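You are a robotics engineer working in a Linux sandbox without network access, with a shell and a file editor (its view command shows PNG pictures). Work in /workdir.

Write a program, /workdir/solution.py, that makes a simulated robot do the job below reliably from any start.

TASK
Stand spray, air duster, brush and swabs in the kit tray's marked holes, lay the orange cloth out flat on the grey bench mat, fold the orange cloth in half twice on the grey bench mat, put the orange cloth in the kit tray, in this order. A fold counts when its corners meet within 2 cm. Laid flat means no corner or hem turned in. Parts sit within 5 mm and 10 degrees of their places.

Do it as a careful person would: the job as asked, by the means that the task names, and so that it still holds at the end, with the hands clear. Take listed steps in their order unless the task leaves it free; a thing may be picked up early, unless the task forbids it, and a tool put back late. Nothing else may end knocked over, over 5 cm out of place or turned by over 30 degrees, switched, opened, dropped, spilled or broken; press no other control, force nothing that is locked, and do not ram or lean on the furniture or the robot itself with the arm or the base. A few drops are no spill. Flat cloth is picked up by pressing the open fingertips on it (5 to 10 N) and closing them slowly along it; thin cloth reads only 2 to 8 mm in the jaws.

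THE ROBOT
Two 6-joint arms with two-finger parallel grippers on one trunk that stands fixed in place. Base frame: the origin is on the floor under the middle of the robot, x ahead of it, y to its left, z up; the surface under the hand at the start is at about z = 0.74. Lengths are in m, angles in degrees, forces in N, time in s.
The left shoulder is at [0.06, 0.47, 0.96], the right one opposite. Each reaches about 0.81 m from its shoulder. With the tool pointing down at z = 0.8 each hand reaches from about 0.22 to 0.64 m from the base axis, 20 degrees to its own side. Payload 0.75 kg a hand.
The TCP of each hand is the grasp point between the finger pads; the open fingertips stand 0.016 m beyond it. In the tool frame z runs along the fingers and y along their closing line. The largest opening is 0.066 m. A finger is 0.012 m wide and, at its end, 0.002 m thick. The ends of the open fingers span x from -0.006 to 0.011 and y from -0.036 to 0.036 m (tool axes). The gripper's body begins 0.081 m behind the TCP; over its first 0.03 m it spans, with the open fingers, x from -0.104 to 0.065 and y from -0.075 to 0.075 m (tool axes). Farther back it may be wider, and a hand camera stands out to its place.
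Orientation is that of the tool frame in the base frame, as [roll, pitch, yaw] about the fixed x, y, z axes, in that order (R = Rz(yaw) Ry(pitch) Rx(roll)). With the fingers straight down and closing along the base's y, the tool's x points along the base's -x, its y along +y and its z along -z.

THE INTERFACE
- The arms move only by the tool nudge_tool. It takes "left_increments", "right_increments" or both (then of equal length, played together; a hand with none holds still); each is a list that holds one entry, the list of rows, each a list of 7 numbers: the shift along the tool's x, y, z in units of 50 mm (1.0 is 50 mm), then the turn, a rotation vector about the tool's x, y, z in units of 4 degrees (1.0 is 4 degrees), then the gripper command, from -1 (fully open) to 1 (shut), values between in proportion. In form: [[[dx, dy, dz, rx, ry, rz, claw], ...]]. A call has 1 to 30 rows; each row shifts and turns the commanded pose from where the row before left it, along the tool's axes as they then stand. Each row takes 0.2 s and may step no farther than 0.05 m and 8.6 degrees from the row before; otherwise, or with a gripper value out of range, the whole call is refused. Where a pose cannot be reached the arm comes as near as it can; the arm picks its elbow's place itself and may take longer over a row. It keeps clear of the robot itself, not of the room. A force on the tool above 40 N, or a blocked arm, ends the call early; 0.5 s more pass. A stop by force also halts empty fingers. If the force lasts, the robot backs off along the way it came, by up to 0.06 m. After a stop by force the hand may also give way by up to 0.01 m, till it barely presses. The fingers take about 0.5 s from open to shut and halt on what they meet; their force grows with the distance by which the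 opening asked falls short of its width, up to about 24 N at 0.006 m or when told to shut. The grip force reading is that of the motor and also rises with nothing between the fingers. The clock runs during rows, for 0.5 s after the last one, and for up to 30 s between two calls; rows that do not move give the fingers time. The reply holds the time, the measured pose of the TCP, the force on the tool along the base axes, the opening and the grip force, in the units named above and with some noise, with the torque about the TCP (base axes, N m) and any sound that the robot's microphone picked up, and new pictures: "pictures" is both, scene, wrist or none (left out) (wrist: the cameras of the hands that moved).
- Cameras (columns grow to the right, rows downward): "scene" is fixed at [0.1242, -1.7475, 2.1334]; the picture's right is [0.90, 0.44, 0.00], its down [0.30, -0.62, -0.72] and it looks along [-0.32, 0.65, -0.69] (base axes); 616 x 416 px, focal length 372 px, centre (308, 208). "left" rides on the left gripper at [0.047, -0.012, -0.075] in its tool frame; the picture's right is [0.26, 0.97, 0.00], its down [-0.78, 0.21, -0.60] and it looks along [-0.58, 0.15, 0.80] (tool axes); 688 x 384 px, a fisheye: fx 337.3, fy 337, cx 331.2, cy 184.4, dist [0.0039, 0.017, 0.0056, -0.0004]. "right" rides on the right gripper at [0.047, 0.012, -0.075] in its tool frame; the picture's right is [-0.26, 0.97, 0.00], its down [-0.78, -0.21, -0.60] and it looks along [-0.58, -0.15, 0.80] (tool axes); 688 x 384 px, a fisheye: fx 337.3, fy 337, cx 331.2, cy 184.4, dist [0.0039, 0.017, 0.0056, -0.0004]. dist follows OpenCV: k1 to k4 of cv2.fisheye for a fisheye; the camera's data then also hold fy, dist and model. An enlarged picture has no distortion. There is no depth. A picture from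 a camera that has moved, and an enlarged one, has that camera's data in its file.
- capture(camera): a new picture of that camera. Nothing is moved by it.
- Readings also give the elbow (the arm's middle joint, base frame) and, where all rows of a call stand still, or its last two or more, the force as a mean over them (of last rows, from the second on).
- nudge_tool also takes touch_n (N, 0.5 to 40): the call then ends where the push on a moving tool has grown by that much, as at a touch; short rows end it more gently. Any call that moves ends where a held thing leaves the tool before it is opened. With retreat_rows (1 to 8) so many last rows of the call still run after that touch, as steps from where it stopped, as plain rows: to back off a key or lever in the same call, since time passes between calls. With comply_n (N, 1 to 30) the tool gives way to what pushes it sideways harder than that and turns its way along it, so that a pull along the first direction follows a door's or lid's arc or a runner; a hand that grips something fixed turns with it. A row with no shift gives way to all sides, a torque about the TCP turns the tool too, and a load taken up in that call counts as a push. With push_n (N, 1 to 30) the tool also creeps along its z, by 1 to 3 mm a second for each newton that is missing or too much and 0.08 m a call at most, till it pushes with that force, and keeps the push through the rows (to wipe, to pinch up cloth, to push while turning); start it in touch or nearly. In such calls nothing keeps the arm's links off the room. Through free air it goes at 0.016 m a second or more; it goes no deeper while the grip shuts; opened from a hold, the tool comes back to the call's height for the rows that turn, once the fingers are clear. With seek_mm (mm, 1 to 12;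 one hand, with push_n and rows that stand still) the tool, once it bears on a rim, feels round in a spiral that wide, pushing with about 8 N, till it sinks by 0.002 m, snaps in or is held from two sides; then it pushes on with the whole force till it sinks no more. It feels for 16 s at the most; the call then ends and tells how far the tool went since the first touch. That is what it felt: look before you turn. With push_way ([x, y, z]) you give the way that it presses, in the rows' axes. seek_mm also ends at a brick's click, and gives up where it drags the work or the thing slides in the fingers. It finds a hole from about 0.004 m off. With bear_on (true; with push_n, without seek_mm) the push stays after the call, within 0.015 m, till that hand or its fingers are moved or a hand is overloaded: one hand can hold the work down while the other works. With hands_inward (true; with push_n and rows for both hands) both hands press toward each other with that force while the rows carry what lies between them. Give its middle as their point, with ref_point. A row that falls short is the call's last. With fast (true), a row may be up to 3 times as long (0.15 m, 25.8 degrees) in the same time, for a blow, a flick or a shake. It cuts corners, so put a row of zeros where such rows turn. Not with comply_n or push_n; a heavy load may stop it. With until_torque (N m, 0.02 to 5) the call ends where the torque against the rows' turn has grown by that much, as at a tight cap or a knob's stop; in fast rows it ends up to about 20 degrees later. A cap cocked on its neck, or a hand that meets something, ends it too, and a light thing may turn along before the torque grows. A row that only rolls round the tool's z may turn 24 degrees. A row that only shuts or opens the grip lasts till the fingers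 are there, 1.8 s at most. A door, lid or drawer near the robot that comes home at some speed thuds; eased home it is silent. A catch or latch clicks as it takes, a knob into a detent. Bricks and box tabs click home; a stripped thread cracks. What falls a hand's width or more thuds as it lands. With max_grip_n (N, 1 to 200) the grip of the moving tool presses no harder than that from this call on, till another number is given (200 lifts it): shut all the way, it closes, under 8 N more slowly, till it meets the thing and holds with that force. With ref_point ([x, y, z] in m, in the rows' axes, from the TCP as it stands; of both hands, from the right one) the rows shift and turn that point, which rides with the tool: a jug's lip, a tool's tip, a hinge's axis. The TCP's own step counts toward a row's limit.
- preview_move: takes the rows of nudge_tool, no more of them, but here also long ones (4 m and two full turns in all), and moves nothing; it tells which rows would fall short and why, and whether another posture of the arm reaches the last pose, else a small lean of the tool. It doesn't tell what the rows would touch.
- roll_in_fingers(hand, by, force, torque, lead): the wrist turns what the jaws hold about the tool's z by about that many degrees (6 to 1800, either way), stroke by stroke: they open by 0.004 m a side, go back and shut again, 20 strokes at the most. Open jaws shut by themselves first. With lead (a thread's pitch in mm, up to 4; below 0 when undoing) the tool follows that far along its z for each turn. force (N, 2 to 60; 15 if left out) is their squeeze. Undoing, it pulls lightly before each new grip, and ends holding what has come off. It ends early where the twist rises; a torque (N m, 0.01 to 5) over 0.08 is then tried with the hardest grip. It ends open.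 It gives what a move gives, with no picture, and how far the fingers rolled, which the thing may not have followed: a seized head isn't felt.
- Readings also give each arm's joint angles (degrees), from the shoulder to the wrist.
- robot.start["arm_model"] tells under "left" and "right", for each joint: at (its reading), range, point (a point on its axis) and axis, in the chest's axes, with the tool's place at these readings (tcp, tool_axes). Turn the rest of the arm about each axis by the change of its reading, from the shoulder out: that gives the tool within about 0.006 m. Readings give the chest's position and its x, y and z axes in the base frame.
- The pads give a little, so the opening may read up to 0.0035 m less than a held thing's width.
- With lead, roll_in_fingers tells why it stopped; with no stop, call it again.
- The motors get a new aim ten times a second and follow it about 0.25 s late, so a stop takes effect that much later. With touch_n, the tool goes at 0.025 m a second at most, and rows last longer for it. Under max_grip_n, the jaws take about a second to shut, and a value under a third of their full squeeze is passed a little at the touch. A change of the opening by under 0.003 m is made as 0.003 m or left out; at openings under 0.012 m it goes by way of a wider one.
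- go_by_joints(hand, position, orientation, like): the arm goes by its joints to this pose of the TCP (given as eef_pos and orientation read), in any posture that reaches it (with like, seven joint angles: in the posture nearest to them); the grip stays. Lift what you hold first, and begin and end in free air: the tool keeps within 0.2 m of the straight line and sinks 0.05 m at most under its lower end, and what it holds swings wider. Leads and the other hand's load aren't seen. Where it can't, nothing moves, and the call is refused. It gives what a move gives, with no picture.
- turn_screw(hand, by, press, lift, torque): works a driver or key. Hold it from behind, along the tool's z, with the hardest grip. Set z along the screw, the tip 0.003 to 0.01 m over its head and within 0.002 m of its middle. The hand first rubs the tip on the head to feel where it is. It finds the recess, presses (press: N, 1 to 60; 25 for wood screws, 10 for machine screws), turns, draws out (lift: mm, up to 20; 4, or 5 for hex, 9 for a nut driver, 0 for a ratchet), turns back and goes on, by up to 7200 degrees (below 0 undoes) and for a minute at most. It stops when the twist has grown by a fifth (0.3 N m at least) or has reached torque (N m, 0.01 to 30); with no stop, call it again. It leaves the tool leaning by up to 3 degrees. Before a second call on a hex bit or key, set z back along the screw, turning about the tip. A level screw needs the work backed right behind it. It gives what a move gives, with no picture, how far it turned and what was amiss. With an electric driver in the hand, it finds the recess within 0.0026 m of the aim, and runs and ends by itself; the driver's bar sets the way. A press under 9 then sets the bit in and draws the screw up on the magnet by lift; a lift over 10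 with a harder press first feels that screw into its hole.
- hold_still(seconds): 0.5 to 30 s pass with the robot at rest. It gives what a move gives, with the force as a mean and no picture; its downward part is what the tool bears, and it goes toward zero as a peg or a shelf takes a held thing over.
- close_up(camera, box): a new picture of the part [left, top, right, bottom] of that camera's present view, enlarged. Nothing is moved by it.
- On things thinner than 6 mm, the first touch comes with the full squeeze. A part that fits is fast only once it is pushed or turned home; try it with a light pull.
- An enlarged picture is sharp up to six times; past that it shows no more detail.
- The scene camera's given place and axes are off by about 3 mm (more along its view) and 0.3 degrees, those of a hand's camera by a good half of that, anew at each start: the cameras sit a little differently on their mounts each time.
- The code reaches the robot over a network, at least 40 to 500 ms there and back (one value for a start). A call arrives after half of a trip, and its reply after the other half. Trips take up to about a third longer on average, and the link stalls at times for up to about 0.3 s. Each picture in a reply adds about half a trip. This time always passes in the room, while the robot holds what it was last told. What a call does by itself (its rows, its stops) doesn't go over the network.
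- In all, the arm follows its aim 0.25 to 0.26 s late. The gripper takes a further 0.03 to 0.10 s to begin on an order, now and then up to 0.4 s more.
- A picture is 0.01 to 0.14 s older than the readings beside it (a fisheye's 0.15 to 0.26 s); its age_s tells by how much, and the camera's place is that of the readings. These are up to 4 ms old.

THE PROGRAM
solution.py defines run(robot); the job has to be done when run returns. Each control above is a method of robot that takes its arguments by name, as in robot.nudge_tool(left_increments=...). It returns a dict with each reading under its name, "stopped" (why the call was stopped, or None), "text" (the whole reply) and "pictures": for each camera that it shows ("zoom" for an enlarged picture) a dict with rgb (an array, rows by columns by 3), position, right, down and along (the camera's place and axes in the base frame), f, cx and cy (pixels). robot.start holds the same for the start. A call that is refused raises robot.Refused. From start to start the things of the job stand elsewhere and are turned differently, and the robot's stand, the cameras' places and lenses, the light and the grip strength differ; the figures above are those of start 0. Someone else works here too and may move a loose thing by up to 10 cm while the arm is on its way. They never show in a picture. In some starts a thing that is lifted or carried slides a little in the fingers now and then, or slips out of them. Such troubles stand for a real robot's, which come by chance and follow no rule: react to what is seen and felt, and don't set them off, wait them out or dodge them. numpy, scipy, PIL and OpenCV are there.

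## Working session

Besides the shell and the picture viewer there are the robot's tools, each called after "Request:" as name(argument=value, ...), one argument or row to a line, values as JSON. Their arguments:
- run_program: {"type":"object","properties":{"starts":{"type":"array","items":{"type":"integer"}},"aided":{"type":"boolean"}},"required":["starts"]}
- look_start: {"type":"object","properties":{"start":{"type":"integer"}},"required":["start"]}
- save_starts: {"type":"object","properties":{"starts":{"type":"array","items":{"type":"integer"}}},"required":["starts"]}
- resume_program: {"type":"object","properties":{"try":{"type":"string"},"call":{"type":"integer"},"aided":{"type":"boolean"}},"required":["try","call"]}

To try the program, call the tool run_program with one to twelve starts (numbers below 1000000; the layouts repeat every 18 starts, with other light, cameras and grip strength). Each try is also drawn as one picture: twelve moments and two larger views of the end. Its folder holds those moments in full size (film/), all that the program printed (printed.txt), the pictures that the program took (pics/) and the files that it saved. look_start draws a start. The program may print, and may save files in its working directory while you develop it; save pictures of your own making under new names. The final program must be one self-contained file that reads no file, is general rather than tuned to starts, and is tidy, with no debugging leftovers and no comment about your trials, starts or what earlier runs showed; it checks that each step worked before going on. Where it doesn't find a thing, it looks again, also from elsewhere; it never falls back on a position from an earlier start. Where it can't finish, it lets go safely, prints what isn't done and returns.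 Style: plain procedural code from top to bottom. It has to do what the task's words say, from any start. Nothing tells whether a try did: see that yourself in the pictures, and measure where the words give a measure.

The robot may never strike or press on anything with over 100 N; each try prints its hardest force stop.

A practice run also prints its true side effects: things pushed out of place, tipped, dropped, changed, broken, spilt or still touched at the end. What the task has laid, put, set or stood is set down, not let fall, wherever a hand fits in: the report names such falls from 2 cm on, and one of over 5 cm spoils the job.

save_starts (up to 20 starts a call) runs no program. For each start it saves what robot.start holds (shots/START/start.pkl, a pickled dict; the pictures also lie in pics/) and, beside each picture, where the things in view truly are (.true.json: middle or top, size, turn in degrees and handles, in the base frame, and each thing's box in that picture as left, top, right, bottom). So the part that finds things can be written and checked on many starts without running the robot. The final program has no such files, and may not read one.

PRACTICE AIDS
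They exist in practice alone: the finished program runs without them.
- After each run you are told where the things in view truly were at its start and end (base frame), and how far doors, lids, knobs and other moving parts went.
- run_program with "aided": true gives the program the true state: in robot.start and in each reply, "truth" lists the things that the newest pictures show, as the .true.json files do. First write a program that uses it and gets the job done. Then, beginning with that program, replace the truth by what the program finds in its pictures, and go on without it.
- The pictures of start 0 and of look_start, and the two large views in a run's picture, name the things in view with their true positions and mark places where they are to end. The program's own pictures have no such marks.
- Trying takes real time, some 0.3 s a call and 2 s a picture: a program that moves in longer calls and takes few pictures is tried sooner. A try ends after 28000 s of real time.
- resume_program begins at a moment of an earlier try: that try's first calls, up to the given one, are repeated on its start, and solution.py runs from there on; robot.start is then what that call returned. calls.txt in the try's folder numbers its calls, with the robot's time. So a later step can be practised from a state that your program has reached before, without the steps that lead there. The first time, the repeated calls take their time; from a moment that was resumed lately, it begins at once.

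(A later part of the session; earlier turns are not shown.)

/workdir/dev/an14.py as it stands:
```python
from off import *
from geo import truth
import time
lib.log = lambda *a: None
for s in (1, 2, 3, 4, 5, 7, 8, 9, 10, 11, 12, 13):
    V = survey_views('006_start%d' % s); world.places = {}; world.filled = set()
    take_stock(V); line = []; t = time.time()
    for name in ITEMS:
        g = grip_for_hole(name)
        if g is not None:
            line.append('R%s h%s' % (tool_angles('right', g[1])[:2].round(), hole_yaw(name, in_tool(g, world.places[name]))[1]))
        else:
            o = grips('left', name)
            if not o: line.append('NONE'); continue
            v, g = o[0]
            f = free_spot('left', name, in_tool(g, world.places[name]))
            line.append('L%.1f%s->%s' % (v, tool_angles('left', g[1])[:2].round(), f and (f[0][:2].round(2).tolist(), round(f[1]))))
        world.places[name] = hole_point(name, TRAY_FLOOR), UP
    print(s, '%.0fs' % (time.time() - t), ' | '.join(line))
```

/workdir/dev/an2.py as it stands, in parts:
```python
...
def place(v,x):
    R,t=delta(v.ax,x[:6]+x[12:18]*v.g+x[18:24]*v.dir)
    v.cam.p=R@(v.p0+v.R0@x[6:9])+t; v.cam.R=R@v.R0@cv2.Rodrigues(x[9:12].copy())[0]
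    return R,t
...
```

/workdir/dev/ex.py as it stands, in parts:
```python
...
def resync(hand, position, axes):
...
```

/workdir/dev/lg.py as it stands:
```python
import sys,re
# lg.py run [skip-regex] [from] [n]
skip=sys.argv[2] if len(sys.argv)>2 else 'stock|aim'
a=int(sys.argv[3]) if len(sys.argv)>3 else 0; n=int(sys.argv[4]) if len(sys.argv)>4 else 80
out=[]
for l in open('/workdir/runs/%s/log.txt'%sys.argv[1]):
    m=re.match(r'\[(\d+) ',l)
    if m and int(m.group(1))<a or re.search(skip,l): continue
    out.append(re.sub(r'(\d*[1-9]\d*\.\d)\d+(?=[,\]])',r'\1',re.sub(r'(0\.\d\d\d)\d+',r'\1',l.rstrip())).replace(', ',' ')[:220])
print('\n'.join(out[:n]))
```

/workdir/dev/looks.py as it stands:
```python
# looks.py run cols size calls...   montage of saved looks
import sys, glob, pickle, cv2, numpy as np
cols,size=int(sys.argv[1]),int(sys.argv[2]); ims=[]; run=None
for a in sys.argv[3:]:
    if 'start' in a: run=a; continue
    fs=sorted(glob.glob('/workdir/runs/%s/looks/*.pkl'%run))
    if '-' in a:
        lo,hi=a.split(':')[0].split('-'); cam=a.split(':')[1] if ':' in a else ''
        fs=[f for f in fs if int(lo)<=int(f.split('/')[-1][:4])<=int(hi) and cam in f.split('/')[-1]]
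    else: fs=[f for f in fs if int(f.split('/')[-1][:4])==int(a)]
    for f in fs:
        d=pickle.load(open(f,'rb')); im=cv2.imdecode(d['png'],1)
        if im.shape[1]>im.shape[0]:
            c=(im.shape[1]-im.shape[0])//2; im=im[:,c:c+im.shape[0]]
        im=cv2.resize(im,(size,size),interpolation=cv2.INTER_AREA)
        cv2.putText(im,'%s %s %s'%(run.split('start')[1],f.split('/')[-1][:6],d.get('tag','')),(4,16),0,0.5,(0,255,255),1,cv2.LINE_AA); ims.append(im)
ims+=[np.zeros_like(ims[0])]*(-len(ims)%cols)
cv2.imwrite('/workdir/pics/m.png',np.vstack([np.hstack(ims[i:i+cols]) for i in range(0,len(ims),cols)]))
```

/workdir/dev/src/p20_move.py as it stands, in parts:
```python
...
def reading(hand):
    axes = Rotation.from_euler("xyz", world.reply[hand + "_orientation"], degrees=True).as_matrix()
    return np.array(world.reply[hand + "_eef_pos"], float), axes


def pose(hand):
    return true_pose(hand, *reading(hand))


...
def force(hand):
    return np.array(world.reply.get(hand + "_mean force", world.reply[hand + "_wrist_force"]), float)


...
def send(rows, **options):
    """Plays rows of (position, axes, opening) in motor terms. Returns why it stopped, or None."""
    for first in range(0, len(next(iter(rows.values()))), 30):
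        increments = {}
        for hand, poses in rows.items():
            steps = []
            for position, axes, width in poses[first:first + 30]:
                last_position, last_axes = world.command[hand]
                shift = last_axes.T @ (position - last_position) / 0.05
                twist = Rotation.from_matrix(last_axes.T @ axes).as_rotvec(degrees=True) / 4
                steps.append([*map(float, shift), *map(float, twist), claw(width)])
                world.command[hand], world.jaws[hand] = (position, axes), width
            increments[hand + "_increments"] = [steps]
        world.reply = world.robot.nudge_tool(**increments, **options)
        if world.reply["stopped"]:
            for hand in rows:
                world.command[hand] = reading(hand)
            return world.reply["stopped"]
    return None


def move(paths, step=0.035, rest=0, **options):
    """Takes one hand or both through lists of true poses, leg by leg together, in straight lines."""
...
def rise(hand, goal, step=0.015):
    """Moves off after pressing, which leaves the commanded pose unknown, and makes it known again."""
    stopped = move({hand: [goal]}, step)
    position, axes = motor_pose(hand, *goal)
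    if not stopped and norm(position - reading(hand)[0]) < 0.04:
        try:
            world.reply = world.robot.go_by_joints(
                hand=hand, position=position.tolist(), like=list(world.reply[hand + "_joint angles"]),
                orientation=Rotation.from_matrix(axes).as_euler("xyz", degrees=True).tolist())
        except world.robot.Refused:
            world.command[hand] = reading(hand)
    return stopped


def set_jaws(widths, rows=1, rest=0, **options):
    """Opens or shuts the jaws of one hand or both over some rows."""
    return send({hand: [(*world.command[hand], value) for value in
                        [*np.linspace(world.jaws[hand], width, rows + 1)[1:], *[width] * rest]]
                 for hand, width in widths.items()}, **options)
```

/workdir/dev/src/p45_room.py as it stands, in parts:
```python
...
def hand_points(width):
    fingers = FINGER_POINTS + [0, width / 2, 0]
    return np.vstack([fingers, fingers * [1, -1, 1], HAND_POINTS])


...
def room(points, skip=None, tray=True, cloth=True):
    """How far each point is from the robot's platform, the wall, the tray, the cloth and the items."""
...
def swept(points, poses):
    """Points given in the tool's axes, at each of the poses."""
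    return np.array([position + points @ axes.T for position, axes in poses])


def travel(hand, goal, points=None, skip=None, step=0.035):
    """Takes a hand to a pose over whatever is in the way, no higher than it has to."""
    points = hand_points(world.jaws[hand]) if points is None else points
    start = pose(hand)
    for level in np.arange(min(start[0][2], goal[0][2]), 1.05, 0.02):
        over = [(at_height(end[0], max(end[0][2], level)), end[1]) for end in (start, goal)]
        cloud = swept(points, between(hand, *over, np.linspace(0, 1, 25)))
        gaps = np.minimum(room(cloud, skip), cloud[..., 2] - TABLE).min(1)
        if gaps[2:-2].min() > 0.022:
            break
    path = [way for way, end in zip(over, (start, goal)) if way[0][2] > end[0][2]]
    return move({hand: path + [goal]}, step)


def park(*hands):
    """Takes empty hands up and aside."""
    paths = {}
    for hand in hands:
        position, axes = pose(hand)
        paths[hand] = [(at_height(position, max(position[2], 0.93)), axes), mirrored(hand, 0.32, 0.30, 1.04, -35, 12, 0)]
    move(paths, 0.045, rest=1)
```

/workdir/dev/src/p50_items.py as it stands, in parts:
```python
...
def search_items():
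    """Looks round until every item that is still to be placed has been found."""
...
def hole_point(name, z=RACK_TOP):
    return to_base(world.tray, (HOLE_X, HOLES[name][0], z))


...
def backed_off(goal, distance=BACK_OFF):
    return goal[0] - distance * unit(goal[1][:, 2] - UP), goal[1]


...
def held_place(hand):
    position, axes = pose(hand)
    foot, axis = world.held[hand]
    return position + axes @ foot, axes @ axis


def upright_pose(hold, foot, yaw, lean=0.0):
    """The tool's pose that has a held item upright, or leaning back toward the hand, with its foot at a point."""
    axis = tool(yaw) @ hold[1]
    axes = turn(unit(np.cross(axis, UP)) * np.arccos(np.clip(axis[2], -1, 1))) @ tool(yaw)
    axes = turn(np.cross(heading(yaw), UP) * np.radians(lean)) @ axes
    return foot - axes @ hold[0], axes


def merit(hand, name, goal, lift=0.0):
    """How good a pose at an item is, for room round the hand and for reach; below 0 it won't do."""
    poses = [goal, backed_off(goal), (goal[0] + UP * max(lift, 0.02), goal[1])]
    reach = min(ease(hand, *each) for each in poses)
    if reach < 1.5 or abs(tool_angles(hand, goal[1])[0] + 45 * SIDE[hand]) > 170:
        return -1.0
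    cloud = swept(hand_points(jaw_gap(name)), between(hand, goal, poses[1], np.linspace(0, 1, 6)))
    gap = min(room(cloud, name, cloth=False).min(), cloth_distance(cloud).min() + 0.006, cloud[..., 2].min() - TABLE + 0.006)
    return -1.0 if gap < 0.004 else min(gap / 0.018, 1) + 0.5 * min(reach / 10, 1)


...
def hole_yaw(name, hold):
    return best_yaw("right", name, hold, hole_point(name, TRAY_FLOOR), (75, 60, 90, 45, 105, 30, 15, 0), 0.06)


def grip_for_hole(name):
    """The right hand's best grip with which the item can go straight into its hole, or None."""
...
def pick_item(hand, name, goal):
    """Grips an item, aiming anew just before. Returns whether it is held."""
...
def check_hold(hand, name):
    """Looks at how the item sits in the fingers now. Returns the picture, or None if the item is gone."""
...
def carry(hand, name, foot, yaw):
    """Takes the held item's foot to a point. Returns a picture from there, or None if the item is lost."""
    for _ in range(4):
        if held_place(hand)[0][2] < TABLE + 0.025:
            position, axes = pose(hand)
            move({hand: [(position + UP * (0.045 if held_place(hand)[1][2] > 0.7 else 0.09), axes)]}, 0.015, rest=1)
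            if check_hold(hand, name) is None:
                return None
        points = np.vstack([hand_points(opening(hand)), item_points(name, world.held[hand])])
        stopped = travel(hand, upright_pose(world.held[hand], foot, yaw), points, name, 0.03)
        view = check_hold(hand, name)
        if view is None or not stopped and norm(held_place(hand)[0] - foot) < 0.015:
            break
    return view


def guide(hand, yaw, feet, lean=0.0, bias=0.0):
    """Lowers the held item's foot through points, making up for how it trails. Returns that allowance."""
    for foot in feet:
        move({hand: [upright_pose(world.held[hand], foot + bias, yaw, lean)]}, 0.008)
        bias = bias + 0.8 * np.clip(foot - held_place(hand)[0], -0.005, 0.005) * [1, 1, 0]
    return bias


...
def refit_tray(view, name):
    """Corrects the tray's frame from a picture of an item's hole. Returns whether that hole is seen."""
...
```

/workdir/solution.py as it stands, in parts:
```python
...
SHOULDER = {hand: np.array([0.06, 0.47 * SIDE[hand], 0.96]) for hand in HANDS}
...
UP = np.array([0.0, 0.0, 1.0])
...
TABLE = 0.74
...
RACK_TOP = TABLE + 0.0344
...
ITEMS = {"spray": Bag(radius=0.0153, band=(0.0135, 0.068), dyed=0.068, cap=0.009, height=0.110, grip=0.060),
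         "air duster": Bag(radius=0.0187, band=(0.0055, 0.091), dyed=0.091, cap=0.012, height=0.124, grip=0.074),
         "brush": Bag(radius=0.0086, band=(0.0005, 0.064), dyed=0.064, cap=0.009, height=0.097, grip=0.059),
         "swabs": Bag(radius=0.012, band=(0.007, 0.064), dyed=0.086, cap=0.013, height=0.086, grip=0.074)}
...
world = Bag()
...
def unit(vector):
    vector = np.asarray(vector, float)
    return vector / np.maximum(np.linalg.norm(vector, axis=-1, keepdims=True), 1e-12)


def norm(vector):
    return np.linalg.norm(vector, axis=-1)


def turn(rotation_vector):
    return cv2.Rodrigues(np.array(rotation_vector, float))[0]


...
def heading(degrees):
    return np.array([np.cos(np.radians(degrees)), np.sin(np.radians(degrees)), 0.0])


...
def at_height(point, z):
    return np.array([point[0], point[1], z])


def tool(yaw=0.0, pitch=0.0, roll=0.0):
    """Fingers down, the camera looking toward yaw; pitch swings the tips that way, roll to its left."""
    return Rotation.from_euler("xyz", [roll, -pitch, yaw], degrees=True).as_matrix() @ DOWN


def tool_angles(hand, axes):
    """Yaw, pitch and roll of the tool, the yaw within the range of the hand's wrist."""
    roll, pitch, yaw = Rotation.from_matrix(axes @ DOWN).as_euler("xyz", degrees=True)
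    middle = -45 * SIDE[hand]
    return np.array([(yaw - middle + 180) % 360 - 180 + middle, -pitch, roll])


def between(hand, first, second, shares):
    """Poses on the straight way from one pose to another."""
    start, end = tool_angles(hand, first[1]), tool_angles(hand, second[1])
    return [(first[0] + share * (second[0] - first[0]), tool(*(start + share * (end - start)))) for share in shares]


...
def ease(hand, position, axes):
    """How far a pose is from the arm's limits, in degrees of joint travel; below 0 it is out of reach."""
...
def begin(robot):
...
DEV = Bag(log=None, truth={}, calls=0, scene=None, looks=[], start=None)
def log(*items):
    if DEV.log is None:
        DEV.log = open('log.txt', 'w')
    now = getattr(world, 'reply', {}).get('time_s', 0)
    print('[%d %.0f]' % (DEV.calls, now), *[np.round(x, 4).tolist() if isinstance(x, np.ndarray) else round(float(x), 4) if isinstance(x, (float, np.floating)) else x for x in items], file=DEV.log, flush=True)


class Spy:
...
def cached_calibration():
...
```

View /workdir/pics/m.png

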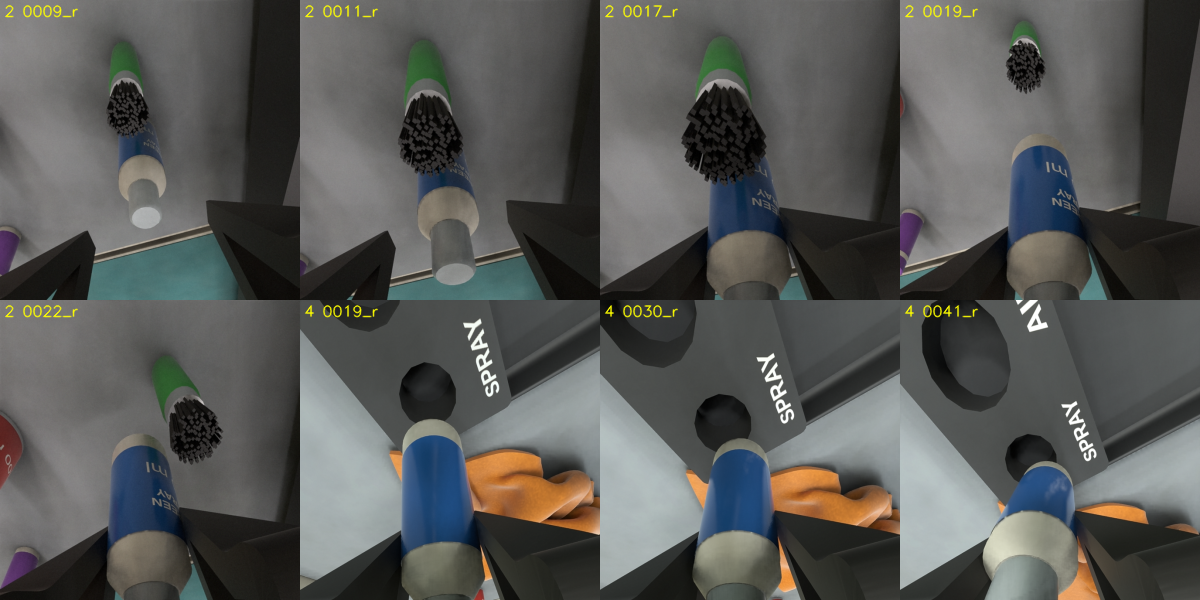

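```bash
cd /workdir
python3 - <<'E'
p='/workdir/dev/src/p20_move.py'
s=open(p).read()
s=s.replace("""        if world.reply["stopped"]:
            for hand in rows:
                world.command[hand] = reading(hand)
            return world.reply["stopped"]
    return None
""","""        stopped = world.reply["stopped"]
        if stopped or "out of reach" in world.reply["text"]:
            for hand in rows:
                world.command[hand] = reading(hand)
                if not stopped:
                    recommand(hand, *reading(hand))
            return stopped or "out of reach"
    return None


def recommand(hand, position, axes):
    \"\"\"Makes the commanded pose known again by asking for a pose close by as a whole.\"\"\"
    try:
        world.reply = world.robot.go_by_joints(
            hand=hand, position=position.tolist(), like=list(world.reply[hand + "_joint angles"]),
            orientation=Rotation.from_matrix(axes).as_euler("xyz", degrees=True).tolist())
        world.command[hand] = reading(hand) if world.reply["stopped"] else (position, axes)
    except world.robot.Refused:
        world.command[hand] = reading(hand)
""")
a=s.index("    if not stopped and norm(position - reading(hand)[0]) < 0.04:"); b=s.index("def set_jaws")
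s=s[:a]+"""    if not stopped and norm(position - reading(hand)[0]) < 0.04:
        recommand(hand, position, axes)
    return stopped


"""+s[b:]
open(p,'w').write(s)

p='/workdir/dev/src/p45_room.py'
s=open(p).read()
a=s.index("def travel"); b=s.index("def park")
s=s[:a]+'''def route_margin(hand, path, points, skip):
    """By how much a path keeps clear of things and within reach; below 0 it falls short of what is wanted."""
    poses = [path[0]]
    for first, second in zip(path, path[1:]):
        swing = norm(tool_angles(hand, first[1]) - tool_angles(hand, second[1]))
        count = int(norm(second[0] - first[0]) / 0.015 + swing / 8) + 1
        poses += between(hand, first, second, np.arange(1, count + 1) / count)
    cloud = swept(points, poses)
    gaps = np.minimum(room(cloud, skip), cloud[..., 2] - TABLE).min(1)
    places = np.array([position for position, _ in poses])
    wanted = np.min([gaps[end] - 0.002 + 0.15 * norm((places - places[end])[:, :2]) for end in (0, -1)], 0)
    reach = np.array([ease(hand, *each) for each in poses[::2] + poses[-1:]])
    return min((gaps - np.minimum(wanted, 0.022)).min(), 0.002 * (reach.min() - min(reach[0], reach[-1], 2)))


def route(hand, start, goal, points, skip=None):
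    """A way from one pose to another over whatever is between, no higher than it has to be, and its margin."""
    def over(end, level, inward):
        return at_height(end[0] + inward * unit(at_height(SHOULDER[hand] - end[0], 0)), max(end[0][2], level)), end[1]

    best = -np.inf, [goal]
    for first, last in ((0, 0), (0.05, 0), (0, 0.05), (0.05, 0.05), (0.12, 0.12)):
        for level in np.arange(min(start[0][2], goal[0][2]), max(start[0][2], goal[0][2], 1.0), 0.025):
            path = [over(start, start[0][2] + 0.03, 0)] * (first > 0) + [over(start, level, first), over(goal, level, last)]
            path += [over(goal, goal[0][2] + 0.03, 0)] * (last > 0) + [goal]
            margin = route_margin(hand, [start] + path, points, skip)
            if margin >= 0:
                return margin, path
            best = max(best, (margin, path), key=lambda option: option[0])
    return best


def travel(hand, goal, points=None, skip=None, step=0.035):
    """Takes a hand to a pose by a clear way. Returns why it stopped, or None."""
    margin, path = route(hand, pose(hand), goal, hand_points(world.jaws[hand]) if points is None else points, skip)
    log("route", margin, len(path)) if margin < 0 else 0  #DEV
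    path = [way for before, way in zip([pose(hand)] + path, path) if way is goal or norm(way[0] - before[0]) > 1e-4]
    return move({hand: path}, step)


'''+s[b:]
open(p,'w').write(s)

p='/workdir/dev/src/p50_items.py'
s=open(p).read()
s=s.replace('''def upright_pose(hold, foot, yaw, lean=0.0):
    """The tool's pose that has a held item upright, or leaning back toward the hand, with its foot at a point."""
    axis = tool(yaw) @ hold[1]
    axes = turn(unit(np.cross(axis, UP)) * np.arccos(np.clip(axis[2], -1, 1))) @ tool(yaw)
    axes = turn(np.cross(heading(yaw), UP) * np.radians(lean)) @ axes
''','''def upright_pose(hold, foot, yaw, lean=(0, 0, 0)):
    """The tool's pose that has a held item upright, or leaning (way and degrees), with its foot at a point."""
    axis = tool(yaw) @ hold[1]
    axes = turn(unit(np.cross(axis, UP)) * np.arccos(np.clip(axis[2], -1, 1))) @ tool(yaw)
    axes = turn(np.cross(UP, np.radians(lean))) @ axes
''')
s=s.replace("def guide(hand, yaw, feet, lean=0.0, bias=0.0):","def guide(hand, yaw, feet, lean=(0, 0, 0), bias=0.0):")
s=s.replace("""    poses = [goal, backed_off(goal), (goal[0] + UP * max(lift, 0.02), goal[1])]""","""    poses = [goal, backed_off(goal), (goal[0] + UP * lift, goal[1])]""").replace("def merit(hand, name, goal, lift=0.0):","def merit(hand, name, goal, lift=0.07):")
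s=s.replace("""        if held_place(hand)[0][2] < TABLE + 0.025:
            position, axes = pose(hand)
            move({hand: [(position + UP * (0.045 if held_place(hand)[1][2] > 0.7 else 0.09), axes)]}, 0.015, rest=1)
            if check_hold(hand, name) is None:
                return None
""","""        if held_place(hand)[0][2] < TABLE + 0.025:
            position, axes = pose(hand)
            move({hand: [(position + UP * (0.04 if held_place(hand)[1][2] > 0.7 else 0.09), axes)]}, 0.015)
""")
open(p,'w').write(s)
E
cat > dev/e7.py <<'E'
def sink(hand, place, z, depth, limit, free):
    """steps down until the force rises or the foot is deep enough"""
    for _ in range(12):
        if force(hand)[2] - free > limit or held_place(hand)[0][2] < RACK_TOP - depth:
            break
        z -= 0.0015
        place(z)
    return z


def trial(name, yaw, kind, err):
    hand, hole = 'right', hole_point(name) + err
    r = ITEMS[name].radius
    way, deg, pull = {'back8': (180, 8, 0.003), 'side8': (90, 8, 0.004), 'side5': (90, 5, 0.004), 'prec5': (90, 5, 0.001), 'flat': (90, 0, 0), 'back5': (180, 5, 0.003), 'oside8': (-90, 8, 0.004)}[kind]
    u = heading(yaw + way); edge = r * np.sin(np.radians(deg))
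    start = hole - (0.0025 if deg else 0) * u
    bias = guide(hand, yaw, [start + (edge + h) * UP for h in (0.014, 0.007, 0.002)], deg * u)
    free = force(hand)[2]; rec = []
    def go(rows):
        move({hand: [upright_pose(world.held[hand], at_height(hole + bias + off, z), yaw, lean) for off, z, lean in rows]}, 0.002)
        rec.append('%s%s' % (((held_place(hand)[0] - hole_point(name)) * 1000).round(1), force(hand).round()))
    z = sink(hand, lambda z: go([(start - hole, z, deg * u)]), RACK_TOP + edge + 0.002, edge + 0.001 if deg else 0.004, 1.5, free)
    rec[:] = rec[-1:]
    if kind == 'prec5':
        go([(pull * heading(yaw + way + a), z - 0.001 - 0.002 * a / 540, deg * heading(yaw + way + a)) for a in range(0, 541, 45)])
        z -= 0.003
        go([(0 * u, z, 0 * u)])
    elif kind == 'flat':
        if held_place(hand)[0][2] > RACK_TOP - 0.004:
            go([(0.005 * a / 1080 * heading(a), z, 0 * u) for a in range(0, 1081, 45)])
            go([(0 * u, z, 0 * u)])
    else:
        go([(pull * u, z - 0.001, deg * u)])
        z -= 0.003
        go([(0.001 * u, z, 0 * u)])
    n = len(rec)
    z = sink(hand, lambda z: go([(0 * u, z, 0 * u)]), z, 0.007, 5, free)
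    ok = held_place(hand)[0][2] < RACK_TOP - 0.007
    log('TRIAL', name, kind, (err * 1000).round(1), 'OK' if ok else 'fail', ' '.join(rec[:n] + rec[-1:]))
    move({hand: [upright_pose(world.held[hand], at_height(held_place(hand)[0], RACK_TOP + 0.04), yaw)]}, 0.008)
    return ok


def run(robot):
    begin(Spy(robot))
    cached_calibration()
    search_items()
    rng = np.random.default_rng(DEV.start)
    name = {1: 'spray', 2: 'air duster', 4: 'swabs', 9: 'brush', 8: 'spray', 12: 'swabs', 7: 'brush'}[DEV.start]
    goal = grip_for_hole(name)
    park('left')
    if not pick_item('right', name, goal): return
    for k in range(18):
        value, yaw = hole_yaw(name, world.held['right'])
        view = carry('right', name, hole_point(name) + 0.035 * UP, yaw)
        if view is None or not refit_tray(view, name) or value < 0: return
        trial(name, yaw, ['back8', 'side8', 'side5', 'prec5', 'flat', 'back5'][k % 6], 0.0012 * heading(rng.uniform(0, 360)))
E
python3 dev/build.py solution.py dev/e7.py;  timeout 500 python3 dev/an14.py
```

```text
1 1s R[98. 36.] h75 | R[119.  45.] h75 | L1.4[-73.  27.]->([0.25, 0.01], -117) | L1.5[-37.  27.]->([0.25, 0.01], -117)
2 1s R[87. 27.] h75 | R[60. 27.] h75 | R[116.  27.] h75 | L1.4[-65.  27.]->([0.29, 0.02], -37)
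3 1s R[131.  27.] h75 | R[119.  45.] h75 | L1.2[-125.   27.]->([0.29, 0.03], -88) | L1.5[-19.  27.]->([0.29, 0.03], -88)
4 0s R[115.  27.] h75 | L1.5[-26.  27.]->([0.28, 0.03], -89) | R[85. 36.] h75 | R[62. 36.] h75
5 1s L1.3[-108.   27.]->([0.25, -0.0], -118) | L1.4[-75.  27.]->([0.25, -0.02], -118) | R[52. 45.] h75 | L1.4[-68.  27.]->([0.25, 0.02], -117)
7 1s L1.0[-178.   27.]->([0.28, 0.03], -64) | L1.4[-81.  27.]->([0.28, 0.03], -64) | R[68. 27.] h75 | L1.4[-55.  27.]->([0.32, 0.01], -36)
8 1s R[131.  27.] h75 | L1.4[-69.  27.]->([0.25, 0.04], -116) | R[66. 36.] h75 | L1.4[-90.  27.]->([0.25, 0.04], -116)
9 1s L1.4[-80.  27.]->([0.32, 0.01], -36) | R[43. 45.] h75 | R[69. 27.] h75 | L1.2[-17.  36.]->([0.32, 0.01], -11)
10 1s L1.3[-110.   27.]->([0.25, 0.03], -117) | L1.4[-41.  27.]->([0.25, 0.01], -117) | R[135.  45.] h75 | L1.4[-32.  18.]->([0.25, 0.03], -117)
11 1s L1.2[-97.  27.]->([0.31, -0.01], -38) | L1.4[-79.  27.]->([0.31, -0.01], -63) | L1.1[-170.   27.]->([0.27, 0.03], -115) | L1.4[-16.  18.]->([0.29, 0.01], -64)
12 1s R[58. 45.] h75 | L1.5[-32.  27.]->([0.25, 0.03], -117) | L1.4[-84.  27.]->([0.29, 0.01], -39) | R[64. 27.] h75
13 1s L1.3[-103.   27.]->([0.28, 0.03], -89) | L1.5[-21.  27.]->([0.28, 0.03], -89) | L1.4[-80.  27.]->([0.28, 0.03], -89) | R[105.  36.] h75
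```

Request:
run_program(
  starts=[1,2,4,9],
  aided=true,
)

```text
start 1: the program ran to its end; ended at 343 s after 312 calls; force stops 0; side effects: kit spray is still touched; picture: runs/013_start1/film.png
truly, at the start (base frame, m): screen spray bottle middle [0.314, 0.157, 0.795], turned 107.0 degrees; air duster can middle [0.245, 0.18, 0.802], turned -127.0 degrees; keyboard brush middle [0.448, 0.263, 0.788], turned -86.0 degrees; swab tube middle [0.531, 0.11, 0.783], turned 111.0 degrees; orange cloth middle [0.376, -0.032, 0.763], its own corners [[0.288, 0.024, 0.752], [0.365, -0.059, 0.742], [0.334, -0.094, 0.794], [0.448, 0.08, 0.743]], 27% lying open; grey bench mat top [0.484, -0.048, 0.74], turned -90.0 degrees; kit tray top [0.315, -0.29, 0.744], turned -90.0 degrees; kit tray middle [0.355, -0.29, 0.757], turned -90.0 degrees
truly, at the end (base frame, m): screen spray bottle middle [0.388, -0.233, 0.862], turned 85.0 degrees; air duster can middle [0.245, 0.18, 0.802], turned -127.0 degrees; keyboard brush middle [0.448, 0.263, 0.788], turned -86.0 degrees; swab tube middle [0.531, 0.11, 0.783], turned 111.0 degrees; orange cloth middle [0.376, -0.032, 0.763], its own corners [[0.288, 0.024, 0.752], [0.365, -0.059, 0.742], [0.334, -0.094, 0.794], [0.448, 0.08, 0.743]], 27% lying open; grey bench mat top [0.484, -0.048, 0.74], turned -90.0 degrees; kit tray top [0.259, -0.351, 0.744], turned -74.0 degrees; kit tray middle [0.297, -0.34, 0.757], turned -74.0 degrees; white drying board middle [0.355, -0.565, 0.749], turned -90.0 degrees

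start 2: the program ran to its end; ended at 324 s after 302 calls; force stops 0; side effects: kit air is still touched; picture: runs/013_start2/film.png
truly, at the start (base frame, m): screen spray bottle middle [0.261, 0.141, 0.795], turned -70.0 degrees; air duster can middle [0.38, 0.087, 0.802], turned -111.0 degrees; keyboard brush middle [0.254, 0.094, 0.788], turned -100.0 degrees; swab tube middle [0.447, 0.199, 0.783], turned 81.0 degrees; orange cloth middle [0.44, -0.045, 0.759], its own corners [[0.348, -0.002, 0.768], [0.431, -0.07, 0.743], [0.466, -0.198, 0.763], [0.496, 0.08, 0.743]], 35% lying open; grey bench mat top [0.484, -0.098, 0.74], turned -90.0 degrees; kit tray top [0.315, -0.34, 0.744], turned -90.0 degrees; kit tray middle [0.355, -0.34, 0.757], turned -90.0 degrees
truly, at the end (base frame, m): screen spray bottle middle [0.261, 0.141, 0.795], turned -70.0 degrees; air duster can middle [0.408, -0.328, 0.867], turned -94.0 degrees; keyboard brush middle [0.254, 0.094, 0.788], turned -100.0 degrees; swab tube middle [0.447, 0.199, 0.783], turned 81.0 degrees; orange cloth middle [0.44, -0.045, 0.759], its own corners [[0.348, -0.002, 0.768], [0.431, -0.07, 0.743], [0.466, -0.198, 0.763], [0.496, 0.08, 0.743]], 35% lying open; grey bench mat top [0.484, -0.098, 0.74], turned -90.0 degrees; kit tray top [0.253, -0.361, 0.744], turned -85.0 degrees; kit tray middle [0.292, -0.357, 0.757], turned -85.0 degrees; white drying board middle [0.355, -0.615, 0.749], turned -90.0 degrees

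start 4: the program ran to its end; ended at 268 s after 220 calls; force stops 0; side effects: kit swabs is still touched; picture: runs/013_start4/film.png
truly, at the start (base frame, m): screen spray bottle middle [0.259, 0.098, 0.795], turned 136.0 degrees; air duster can middle [0.602, 0.207, 0.802], turned -110.0 degrees; keyboard brush middle [0.29, 0.163, 0.788], turned -58.0 degrees; swab tube middle [0.378, 0.142, 0.783], turned -144.0 degrees; orange cloth middle [0.449, -0.031, 0.759], its own corners [[0.348, 0.009, 0.767], [0.433, -0.053, 0.743], [0.527, -0.183, 0.748], [0.535, 0.1, 0.745]], 38% lying open; grey bench mat top [0.484, -0.048, 0.74], turned -90.0 degrees; kit tray top [0.315, -0.29, 0.744], turned -90.0 degrees; kit tray middle [0.355, -0.29, 0.757], turned -90.0 degrees
truly, at the end (base frame, m): screen spray bottle middle [0.259, 0.098, 0.795], turned 136.0 degrees; air duster can middle [0.602, 0.207, 0.802], turned -110.0 degrees; keyboard brush middle [0.29, 0.163, 0.788], turned -58.0 degrees; swab tube middle [0.446, -0.374, 0.84], turned -138.0 degrees; orange cloth middle [0.449, -0.031, 0.759], its own corners [[0.348, 0.009, 0.767], [0.433, -0.053, 0.743], [0.527, -0.183, 0.748], [0.535, 0.1, 0.745]], 38% lying open; grey bench mat top [0.484, -0.048, 0.74], turned -90.0 degrees; kit tray top [0.299, -0.285, 0.744], turned -94.0 degrees; kit tray middle [0.339, -0.288, 0.757], turned -94.0 degrees; key cap middle [0.435, -0.527, 0.757], turned -90.0 degrees; key cap middle [0.395, -0.527, 0.757], turned -90.0 degrees; key cap middle [0.435, -0.565, 0.757], turned 180.0 degrees; white drying board middle [0.355, -0.565, 0.749], turned -90.0 degrees; key map middle [0.714, -0.73, 0.873], turned -90.0 degrees

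start 9: the program ran to its end; ended at 271 s after 231 calls; force stops 0; side effects: kit brush is still touched; picture: runs/013_start9/film.png
truly, at the start (base frame, m): screen spray bottle middle [0.466, 0.182, 0.795], turned -77.0 degrees; air duster can middle [0.426, 0.121, 0.802], turned -93.0 degrees; keyboard brush middle [0.298, 0.14, 0.788], turned -81.0 degrees; swab tube middle [0.715, 0.263, 0.783], turned -104.0 degrees; orange cloth middle [0.527, -0.023, 0.759], its own corners [[0.425, -0.002, 0.769], [0.529, -0.041, 0.743], [0.587, -0.159, 0.743], [0.575, 0.112, 0.743]], 35% lying open; grey bench mat top [0.584, -0.048, 0.74], turned -90.0 degrees; kit tray top [0.415, -0.29, 0.744], turned -90.0 degrees; kit tray middle [0.455, -0.29, 0.757], turned -90.0 degrees
truly, at the end (base frame, m): screen spray bottle middle [0.466, 0.182, 0.795], turned -77.0 degrees; air duster can middle [0.426, 0.121, 0.802], turned -93.0 degrees; keyboard brush middle [0.546, -0.327, 0.841], turned -72.0 degrees; swab tube middle [0.715, 0.263, 0.783], turned -104.0 degrees; orange cloth middle [0.527, -0.023, 0.759], its own corners [[0.425, -0.002, 0.769], [0.529, -0.041, 0.743], [0.587, -0.159, 0.743], [0.575, 0.112, 0.743]], 35% lying open; kit tray top [0.396, -0.289, 0.744], turned -92.0 degrees; kit tray middle [0.436, -0.291, 0.757], turned -92.0 degrees; white drying board middle [0.455, -0.565, 0.749], turned -90.0 degrees
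```

```bash
cd /workdir; for s in 1 2 4 9; do grep -h "TRIAL\|STOP\|TEXT\|route" runs/013_start$s/log.txt | sed 's/  */ /g; s/\[ /[/g; s/\. / /g; s/\.\]/]/g; s/ \]/]/g' | cut -d' ' -f5- | cut -c1-170; echo; done
```

```text
back8 [-1.2, -0.1, 0.0] OK [-0.8 0.8 -3.2][-1 -1 2] [-1.1 -1.9 -4.3][2 1 0] [-1.5 -2.5 -10.9][2 2 -0] [-1.5 -2.5 -10.9][2 2 -0]
side8 [1.1, -0.4, 0.0] OK [4 -1.5 -1.1][-2 -1 3] [3.9 -0.9 -1.3][2 0 6] [-1.4 -2 -7.1][-2 -1 2] [-1.4 -2 -7.1][-2 -1 2]
side5 [0.7, 0.9, 0.0] OK [3.4 -0.3 -0.4][-1 -1 4] [3.6 -0.1 -0.7][3 2 6] [-1.7 -1.4 -6.1][-1 -1 1] [-1.8 -1.8 -8][-1 -1 1]
prec5 [1.1, -0.4, 0.0] OK [2.6 -1.3 -1.2][-2 -1 3] [-3 -2.7 -8.5][-3 -1 2] [-3.1 -3 -17.1][4 2 -2] [-3.1 -3 -17.1][4 2 -2]
flat [-0.5, 1.1, 0.0] OK [-0.4 0.3 -5.6][0 -0 0] [0 -0.1 -7.1][-0 -1 1]
back5 [-1.1, 0.6, 0.0] OK [-0.5 3.3 -1][-1 -1 2] [-1.3 0.5 -1.9][-0 1 0] [-1.6 -2.1 -8.2][0 1 1] [-1.6 -2.1 -8.2][0 1 1]
back8 [0.6, -1.1, 0.0] OK [0.3 1.6 -4.1][-1 0 0] [0.7 -1.2 -5.2][2 0 1] [-1.3 -2.4 -11.9][3 1 1] [-1.3 -2.4 -11.9][3 1 1]
side8 [-1.0, 0.6, 0.0] OK [1.8 0 -3.2][-0 -0 -1] [-0.5 -1 -6.1][3 1 0] [-4.3 -1.3 -8.9][-1 -0 1] [-4.3 -1.3 -8.9][-1 -0 1]
side5 [-1.1, -0.4, 0.0] OK [0.7 -1.4 -3.6][-0 -0 0] [-0.6 -2 -5.9][4 2 1] [-4.7 -2.4 -8.3][-1 -2 1] [-4.7 -2.4 -8.3][-1 -2 1]
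prec5 [1.2, 0.2, 0.0] OK [2.3 -0 -3][-1 -1 1] [-3.5 -2.2 -9.2][-2 -0 0] [-3.5 -2.4 -16.1][4 2 -4] [-3.5 -2.4 -16.1][4 2 -4]
flat [0.0, -1.2, 0.0] OK [0 -1.9 -4.1][-1 -1 1] [0.4 -1.8 -7.3][-1 -0 0]
back5 [-1.2, -0.3, 0.0] OK [-0.3 0.8 -3.1][0 0 -0] [-1.2 -2.1 -3.9][2 2 1] [-1.4 -2.4 -9][4 2 2] [-1.4 -2.4 -9][4 2 2]
back8 [-0.6, 1.1, 0.0] OK [-1.2 3.6 -0.7][-1 -1 2] [-0.4 -1.5 -2.3][0 0 1] [-1.2 -2.3 -8.9][4 2 1] [-1.2 -2.3 -8.9][4 2 1]
side8 [0.3, -1.2, 0.0] OK [3.9 -2 0.2][0 0 3] [-0.6 -1.9 -3][3 1 2] [-4.2 -2.9 -6.3][-2 0 0] [-4.2 -2.8 -7.7][-3 -0 1]
side5 [-0.4, 1.1, 0.0] OK [3.1 -0.3 -0.3][0 -1 2] [-1 -0.8 -2.4][3 1 1] [-3.6 -1 -5.2][-2 -0 1] [-3.4 -1.4 -7.2][-1 1 1]
prec5 [-1.1, 0.3, 0.0] OK [1.2 -1.2 -3.1][1 0 1] [-4.5 -2.5 -8.6][-2 -1 1] [-4.5 -2.8 -15.3][3 1 -2] [-4.5 -2.8 -15.3][3 1 -2]
flat [0.8, 0.9, 0.0] OK [-0.3 0.5 -4.5][1 0 1] [0.3 0.5 -7.7][-0 1 1]
back5 [-1.0, 0.7, 0.0] OK [-2 2.4 0.4][-1 -0 2] [-0.6 -1.9 -0.5][2 1 0] [-1 -2.8 -5.9][4 2 -2] [-1.2 -1.5 -7.3][0 -0 0]

duster back8 [-0.1, 1.2, 0.0] fail [0.5 4.2 -0.5][-1 -1 3] [0.8 3.7 -0.6][1 1 3] [-0 -6 -2.2][-6 -4 10] [-0 -6 -2.2][-6 -4 10]
duster side8 [-0.4, 1.1, 0.0] OK [2.2 0.9 -1.6][-2 -1 4] [-0.9 -0.9 -6.1][4 0 1] [-3.2 -0.9 -9.5][-1 1 -1] [-3.2 -0.9 -9.5][-1 1 -1]
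duster side5 [0.5, -1.1, 0.0] OK [4.1 -1.2 0.6][-1 -0 2] [4.5 -0.9 0.2][4 0 7] [-2.3 -0.3 -5.3][-1 -2 -1] [-2.3 -0.5 -7.6][-1 -0 2]
duster prec5 [1.0, 0.7, 0.0] fail [3.4 0.8 0.2][-2 -2 4] [5.1 2.2 2.7][-3 -1 10] [5.5 3.5 1.3][-0 -0 12] [5.5 3.5 1.3][-0 -0 12]
duster flat [-1.0, -0.7, 0.0] OK [-0.4 -0.6 -4.8][1 0 1] [-1 -0.6 -8.7][-0 -0 1]
duster back5 [-0.2, -1.2, 0.0] OK [0.9 1 -3.6][2 0 -1] [-1.1 -1.4 -6.1][1 1 -1] [-1.8 -2.4 -7.9][-2 1 0] [-1.8 -2.4 -7.9][-2 1 0]
duster back8 [0.5, 1.1, 0.0] OK [1.6 2.4 -0.2][-2 -0 3] [0.8 -1.5 -2.3][0 -0 1] [-1.9 -2 -6.8][-1 -1 -1] [-1.9 -2.2 -7][-1 -0 1]
duster side8 [1.1, 0.4, 0.0] OK [3.8 0.8 -0.8][-3 -2 8] [3.7 0.8 -1.1][2 -1 8] [-1.8 0.9 -7.3][-2 0 -1] [-1.8 0.9 -7.3][-2 0 -1]
duster side5 [-0.2, 1.2, 0.0] OK [3 1.9 1.3][-1 -0 2] [2.7 1.7 0.2][4 0 6] [-2.9 1.3 -4][-1 -1 0] [-2.7 1.3 -8.1][-1 -1 1]
duster prec5 [-0.7, -1.0, 0.0] OK [2 -1.2 0.1][-0 -1 3] [-4 -1.4 -6.6][-2 -0 -1] [-4.7 -1.2 -12.6][3 1 -3] [-4.7 -1.2 -12.6][3 1 -3]
duster flat [-1.1, -0.5, 0.0] OK [-0.9 0.5 -4.1][0 -0 1] [-1.8 0.2 -7.7][0 0 1]
duster back5 [0.7, 1.0, 0.0] fail [1.3 3.5 -0.2][-1 -2 8] [1.5 3.4 -0.1][1 1 8] [0.4 -2.5 -0.9][-4 -3 15] [0.4 -2.5 -0.9][-4 -3 15]
duster back8 [-1.1, 0.5, 0.0] OK [0.2 3.1 5.4][1 -0 2] [-1.6 -1.2 3.1][1 -0 1] [-2.5 -1.8 1.4][-1 0 2] [-2 -0.7 -7.3][-0 -1 0]
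duster side8 [-0.6, -1.0, 0.0] OK [1.6 -1.1 -1.3][-3 -2 7] [-1.3 -1.2 -5.3][3 -0 1] [-3.7 -0.9 -8.7][-1 0 -2] [-3.7 -0.9 -8.7][-1 0 -2]
duster side5 [-1.1, 0.6, 0.0] OK [0.9 0.8 -2.6][0 -1 -0] [-1.2 0.1 -5.8][4 1 0] [-4.6 1.2 -7.9][-1 -1 -0] [-4.6 1.2 -7.9][-1 -1 -0]
duster prec5 [-0.8, -0.9, 0.0] OK [1.1 -0 -3.4][-0 -0 2] [-3.7 0.2 -9.2][-2 -1 -1] [-4.5 0.8 -14.8][3 0 -3] [-4.5 0.8 -14.8][3 0 -3]
duster flat [1.2, -0.2, 0.0] OK [1.3 -0 -4.2][-0 -0 0] [1.3 -0 -7.4][-0 -1 1]
duster back5 [-0.5, -1.1, 0.0] OK [1.4 0.7 -3.3][0 -1 1] [-1.7 -1.9 -5.9][1 1 1] [-1.8 -2.7 -7.2][-2 -0 1] [-1.8 -2.7 -7.2][-2 -0 1]

back8 [1.1, -0.4, 0.0] fail [0.7 2 5][-1 -0 5] [0.5 1.8 4.6][-2 1 4] [-0.3 -5.3 2.8][-4 -2 13] [-0.3 -5.3 2.8][-4 -2 13]
side8 [-1.2, -0.1, 0.0] OK [1.1 -0.5 4.6][-1 -0 5] [0.5 -1 4][3 -2 8] [-5 -1.1 -2.1][-2 0 1] [-5.1 -1.2 -7][-2 -0 2]
side5 [1.2, -0.2, 0.0] fail [6.5 -0.3 6.8][-2 -2 11] [3.9 -2 5.9][3 -1 8] [3.6 -1.1 5.9][-3 -3 11] [4.7 -0.7 6][-5 -2 16]
prec5 [1.0, 0.6, 0.0] fail [6.2 1.3 7.2][-0 -1 12] [3.9 -0.9 5.9][-4 -1 13] [3.2 -1.2 4.9][0 -2 13] [3.2 -1.1 4.9][-0 -1 15]
flat [-0.9, -0.7, 0.0] OK [-0.8 -0.9 -5.2][1 0 2] [-0.9 -1.1 -7.3][0 0 1]
back5 [-0.9, 0.8, 0.0] fail [0.6 4.5 6.7][-1 0 8] [0.5 0.6 5.8][2 1 9] [-0.2 -5.2 5.2][-6 -3 14] [-0.2 -5.2 5.2][-6 -3 14]
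back8 [0.4, -1.1, 0.0] fail [1.5 1.9 7.5][-1 -1 7] [0.8 1.7 6.7][-0 2 8] [1.1 -5.1 5.8][-7 -2 15] [1.1 -5.1 5.8][-7 -2 15]
side8 [0.5, 1.1, 0.0] fail [7.8 -1.2 7.7][-2 -1 17] [6.4 -0.9 6.9][-2 -0 18] [7.5 0.2 7.5][-4 0 20] [7.5 0.2 7.5][-4 0 20]
side5 [0.8, -0.9, 0.0] fail [4.7 -1.6 4.8][-2 -0 10] [4.2 -1.8 4.7][6 1 9] [3.4 -1.6 5.1][-3 -0 12] [3.4 -1.6 5.1][-3 -0 12]
prec5 [-1.2, -0.3, 0.0] OK [4 -0.7 4.7][2 -0 9] [-5 -2.4 -1.9][-2 -0 -0] [-5.7 -2.2 -9.1][4 0 -1] [-5.7 -2.2 -9.1][4 0 -1]
flat [1.0, -0.7, 0.0] fail [1.8 -0.5 5.2][-2 -0 10] [2.7 -0.4 5.3][-6 -1 10] [2.9 -0.4 5.2][1 0 12] [2.9 -0.4 5.2][1 0 12]
back5 [-1.2, 0.2, 0.0] fail [0.8 3.5 5.2][1 -1 9] [0.6 0.7 4.3][1 1 9] [0.8 -2 4.5][-4 -0 13] [0.8 -2 4.5][-4 -0 13]
back8 [-1.1, 0.5, 0.0] fail [0.1 2.7 4.8][1 -0 6] [-0.8 -0.4 3.4][2 1 6] [-1.3 -2.4 4.5][-4 -2 10] [-1.3 -2.4 4.5][-4 -2 10]
side8 [0.3, -1.2, 0.0] OK [3.1 -1.4 4.9][0 0 6] [1.6 -2.9 4.2][6 2 7] [-4.2 -3 -2.1][-4 -2 -1] [-3.4 -3 -7.2][-2 -0 0]
side5 [1.2, -0.1, 0.0] OK [2.2 0.6 -2.1][-6 0 2] [2 -0.8 -5.6][2 0 1] [2.5 -1.6 -6.7][-4 -1 0] [2.4 -1.8 -8][-5 -0 2]
prec5 [-0.8, 0.9, 0.0] OK [2.1 2.6 -2.6][-5 0 6] [0.4 -0.5 -9.3][-4 -2 -0] [-0.1 -0.7 -15.8][4 1 -2] [-0.1 -0.7 -15.8][4 1 -2]
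flat [1.2, -0.2, 0.0] fail [1.5 0.7 7.4][-4 -1 13] [4.7 1 7.3][-8 -0 15] [5.2 1.1 7.3][-2 -0 15] [5.2 1.1 7.3][-2 -0 15]
back5 [1.1, -0.5, 0.0] fail [4 2.7 6.3][1 1 11] [3.8 2.5 6.2][0 1 13] [3.2 1.2 6.4][-2 1 12] [3.2 1.2 6.4][-2 1 12]

back8 [0.8, -0.9, 0.0] fail [1 1.5 2.1][-1 -1 4] [1.2 1.6 2.2][0 1 3] [0.3 -5.3 1.3][-7 -2 8] [0.3 -5.3 1.3][-7 -2 8]
side8 [-0.3, 1.2, 0.0] fail [4.8 2.4 5.5][-6 -2 10] [6.2 2.2 5.1][1 -0 10] [5.1 1 4.7][-6 -2 8] [6.3 1.3 4.7][-5 -2 15]
side5 [-1.0, -0.7, 0.0] OK [2 1 3][-4 -0 4] [-0.9 0.3 -2.4][5 1 0] [-2.1 -1.3 -4.4][-4 -1 0] [-1.3 -1 -7.1][-4 -1 0]
prec5 [0.2, -1.2, 0.0] OK [4.3 2.2 3.4][-6 -1 8] [1.2 -2.5 -7.2][-7 -2 3] [0.2 -1.4 -18.7][6 0 -1] [0.2 -1.4 -18.7][6 0 -1]
flat [-0.3, -1.2, 0.0] OK [0.9 -0.3 4.4][1 0 6] [-0.4 -4.1 -1.8][-6 -2 1] [-0.6 -1.9 -3.1][4 0 1] [-0.1 -1.9 -7.8][-3 -1 3]
back5 [1.0, -0.6, 0.0] fail [2.1 3.5 4.1][-8 -1 8] [2.9 3.4 4.1][-2 0 6] [3.5 1.2 4.3][-8 -1 10] [4.2 1.6 4.1][-7 -0 13]
back8 [0.8, -0.9, 0.0] fail [2 4.1 4][-9 -1 11] [2.4 4.8 4.2][-5 0 9] [3.5 5.1 4.7][-10 -2 13] [3.5 5.1 4.7][-10 -2 13]
side8 [1.0, -0.6, 0.0] fail [3.4 0.1 4.2][-6 -0 6] [3.9 1.3 4][1 1 10] [3.5 0.7 4.2][-4 -2 8] [4.4 0.9 4.3][-8 -2 10]
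side5 [1.2, 0.2, 0.0] OK [3.3 3.1 -1.7][-8 -0 4] [1.8 1.7 -6.8][3 1 -1] [3.7 0.6 -5][-4 -1 1] [3.9 1 -7.5][-4 -1 3]
prec5 [-1.1, 0.5, 0.0] OK [2.4 1.3 3][-7 -1 7] [1.1 1.1 -4.3][-6 -1 0] [-0.7 1.5 -15.8][6 2 -3] [-0.7 1.5 -15.8][6 2 -3]
flat [-1.2, 0.1, 0.0] OK [-1.7 -0.4 -5.1][-0 -0 0] [-1 -0.5 -7.7][0 -1 1]
back5 [1.1, 0.5, 0.0] fail [2.1 2.7 3.9][-0 -0 4] [2 2.4 3.6][4 0 8] [1.4 -1.5 3.2][-4 -1 10] [1.4 -1.5 3.2][-4 -1 10]
back8 [1.2, 0.0, 0.0] fail [2.1 2.2 3.7][-0 -0 5] [2.2 1.6 3.3][2 1 10] [1.6 -1.4 3.4][-5 -2 11] [1.6 -1.4 3.4][-5 -2 11]
side8 [0.6, -1.0, 0.0] fail [4.3 -0.7 4.1][-5 -1 7] [4.9 -0.2 4][2 -0 10] [4.8 -0.4 4.4][-4 -1 9] [4.8 -0.4 4.4][-4 -1 9]
side5 [1.2, -0.1, 0.0] OK [4.9 2.8 3.7][-6 -1 7] [6 6.3 2.7][2 2 8] [2.6 3.3 -3][-4 0 1] [2.6 3.1 -7.2][-5 -1 0]
prec5 [0.3, -1.2, 0.0] fail [4.3 0.1 3.5][-6 -1 7] [8.2 1.2 4][-5 -1 8] [9.1 2.2 3.6][1 2 11] [9.1 2.2 3.6][1 2 11]
flat [-0.5, 1.1, 0.0] fail [-0.3 1.4 4.6][2 1 4] [0.7 0.2 3.8][-6 -2 5] [1.2 0.4 3.7][1 -1 10] [1.2 0.4 3.7][1 -1 10]
back5 [-0.3, -1.2, 0.0] fail [0.9 1.7 3.8][-1 -1 7] [1.1 0.7 3.1][2 -0 9] [0.5 -2.6 3.3][-5 -2 9] [0.5 -2.6 3.3][-5 -2 9]
```

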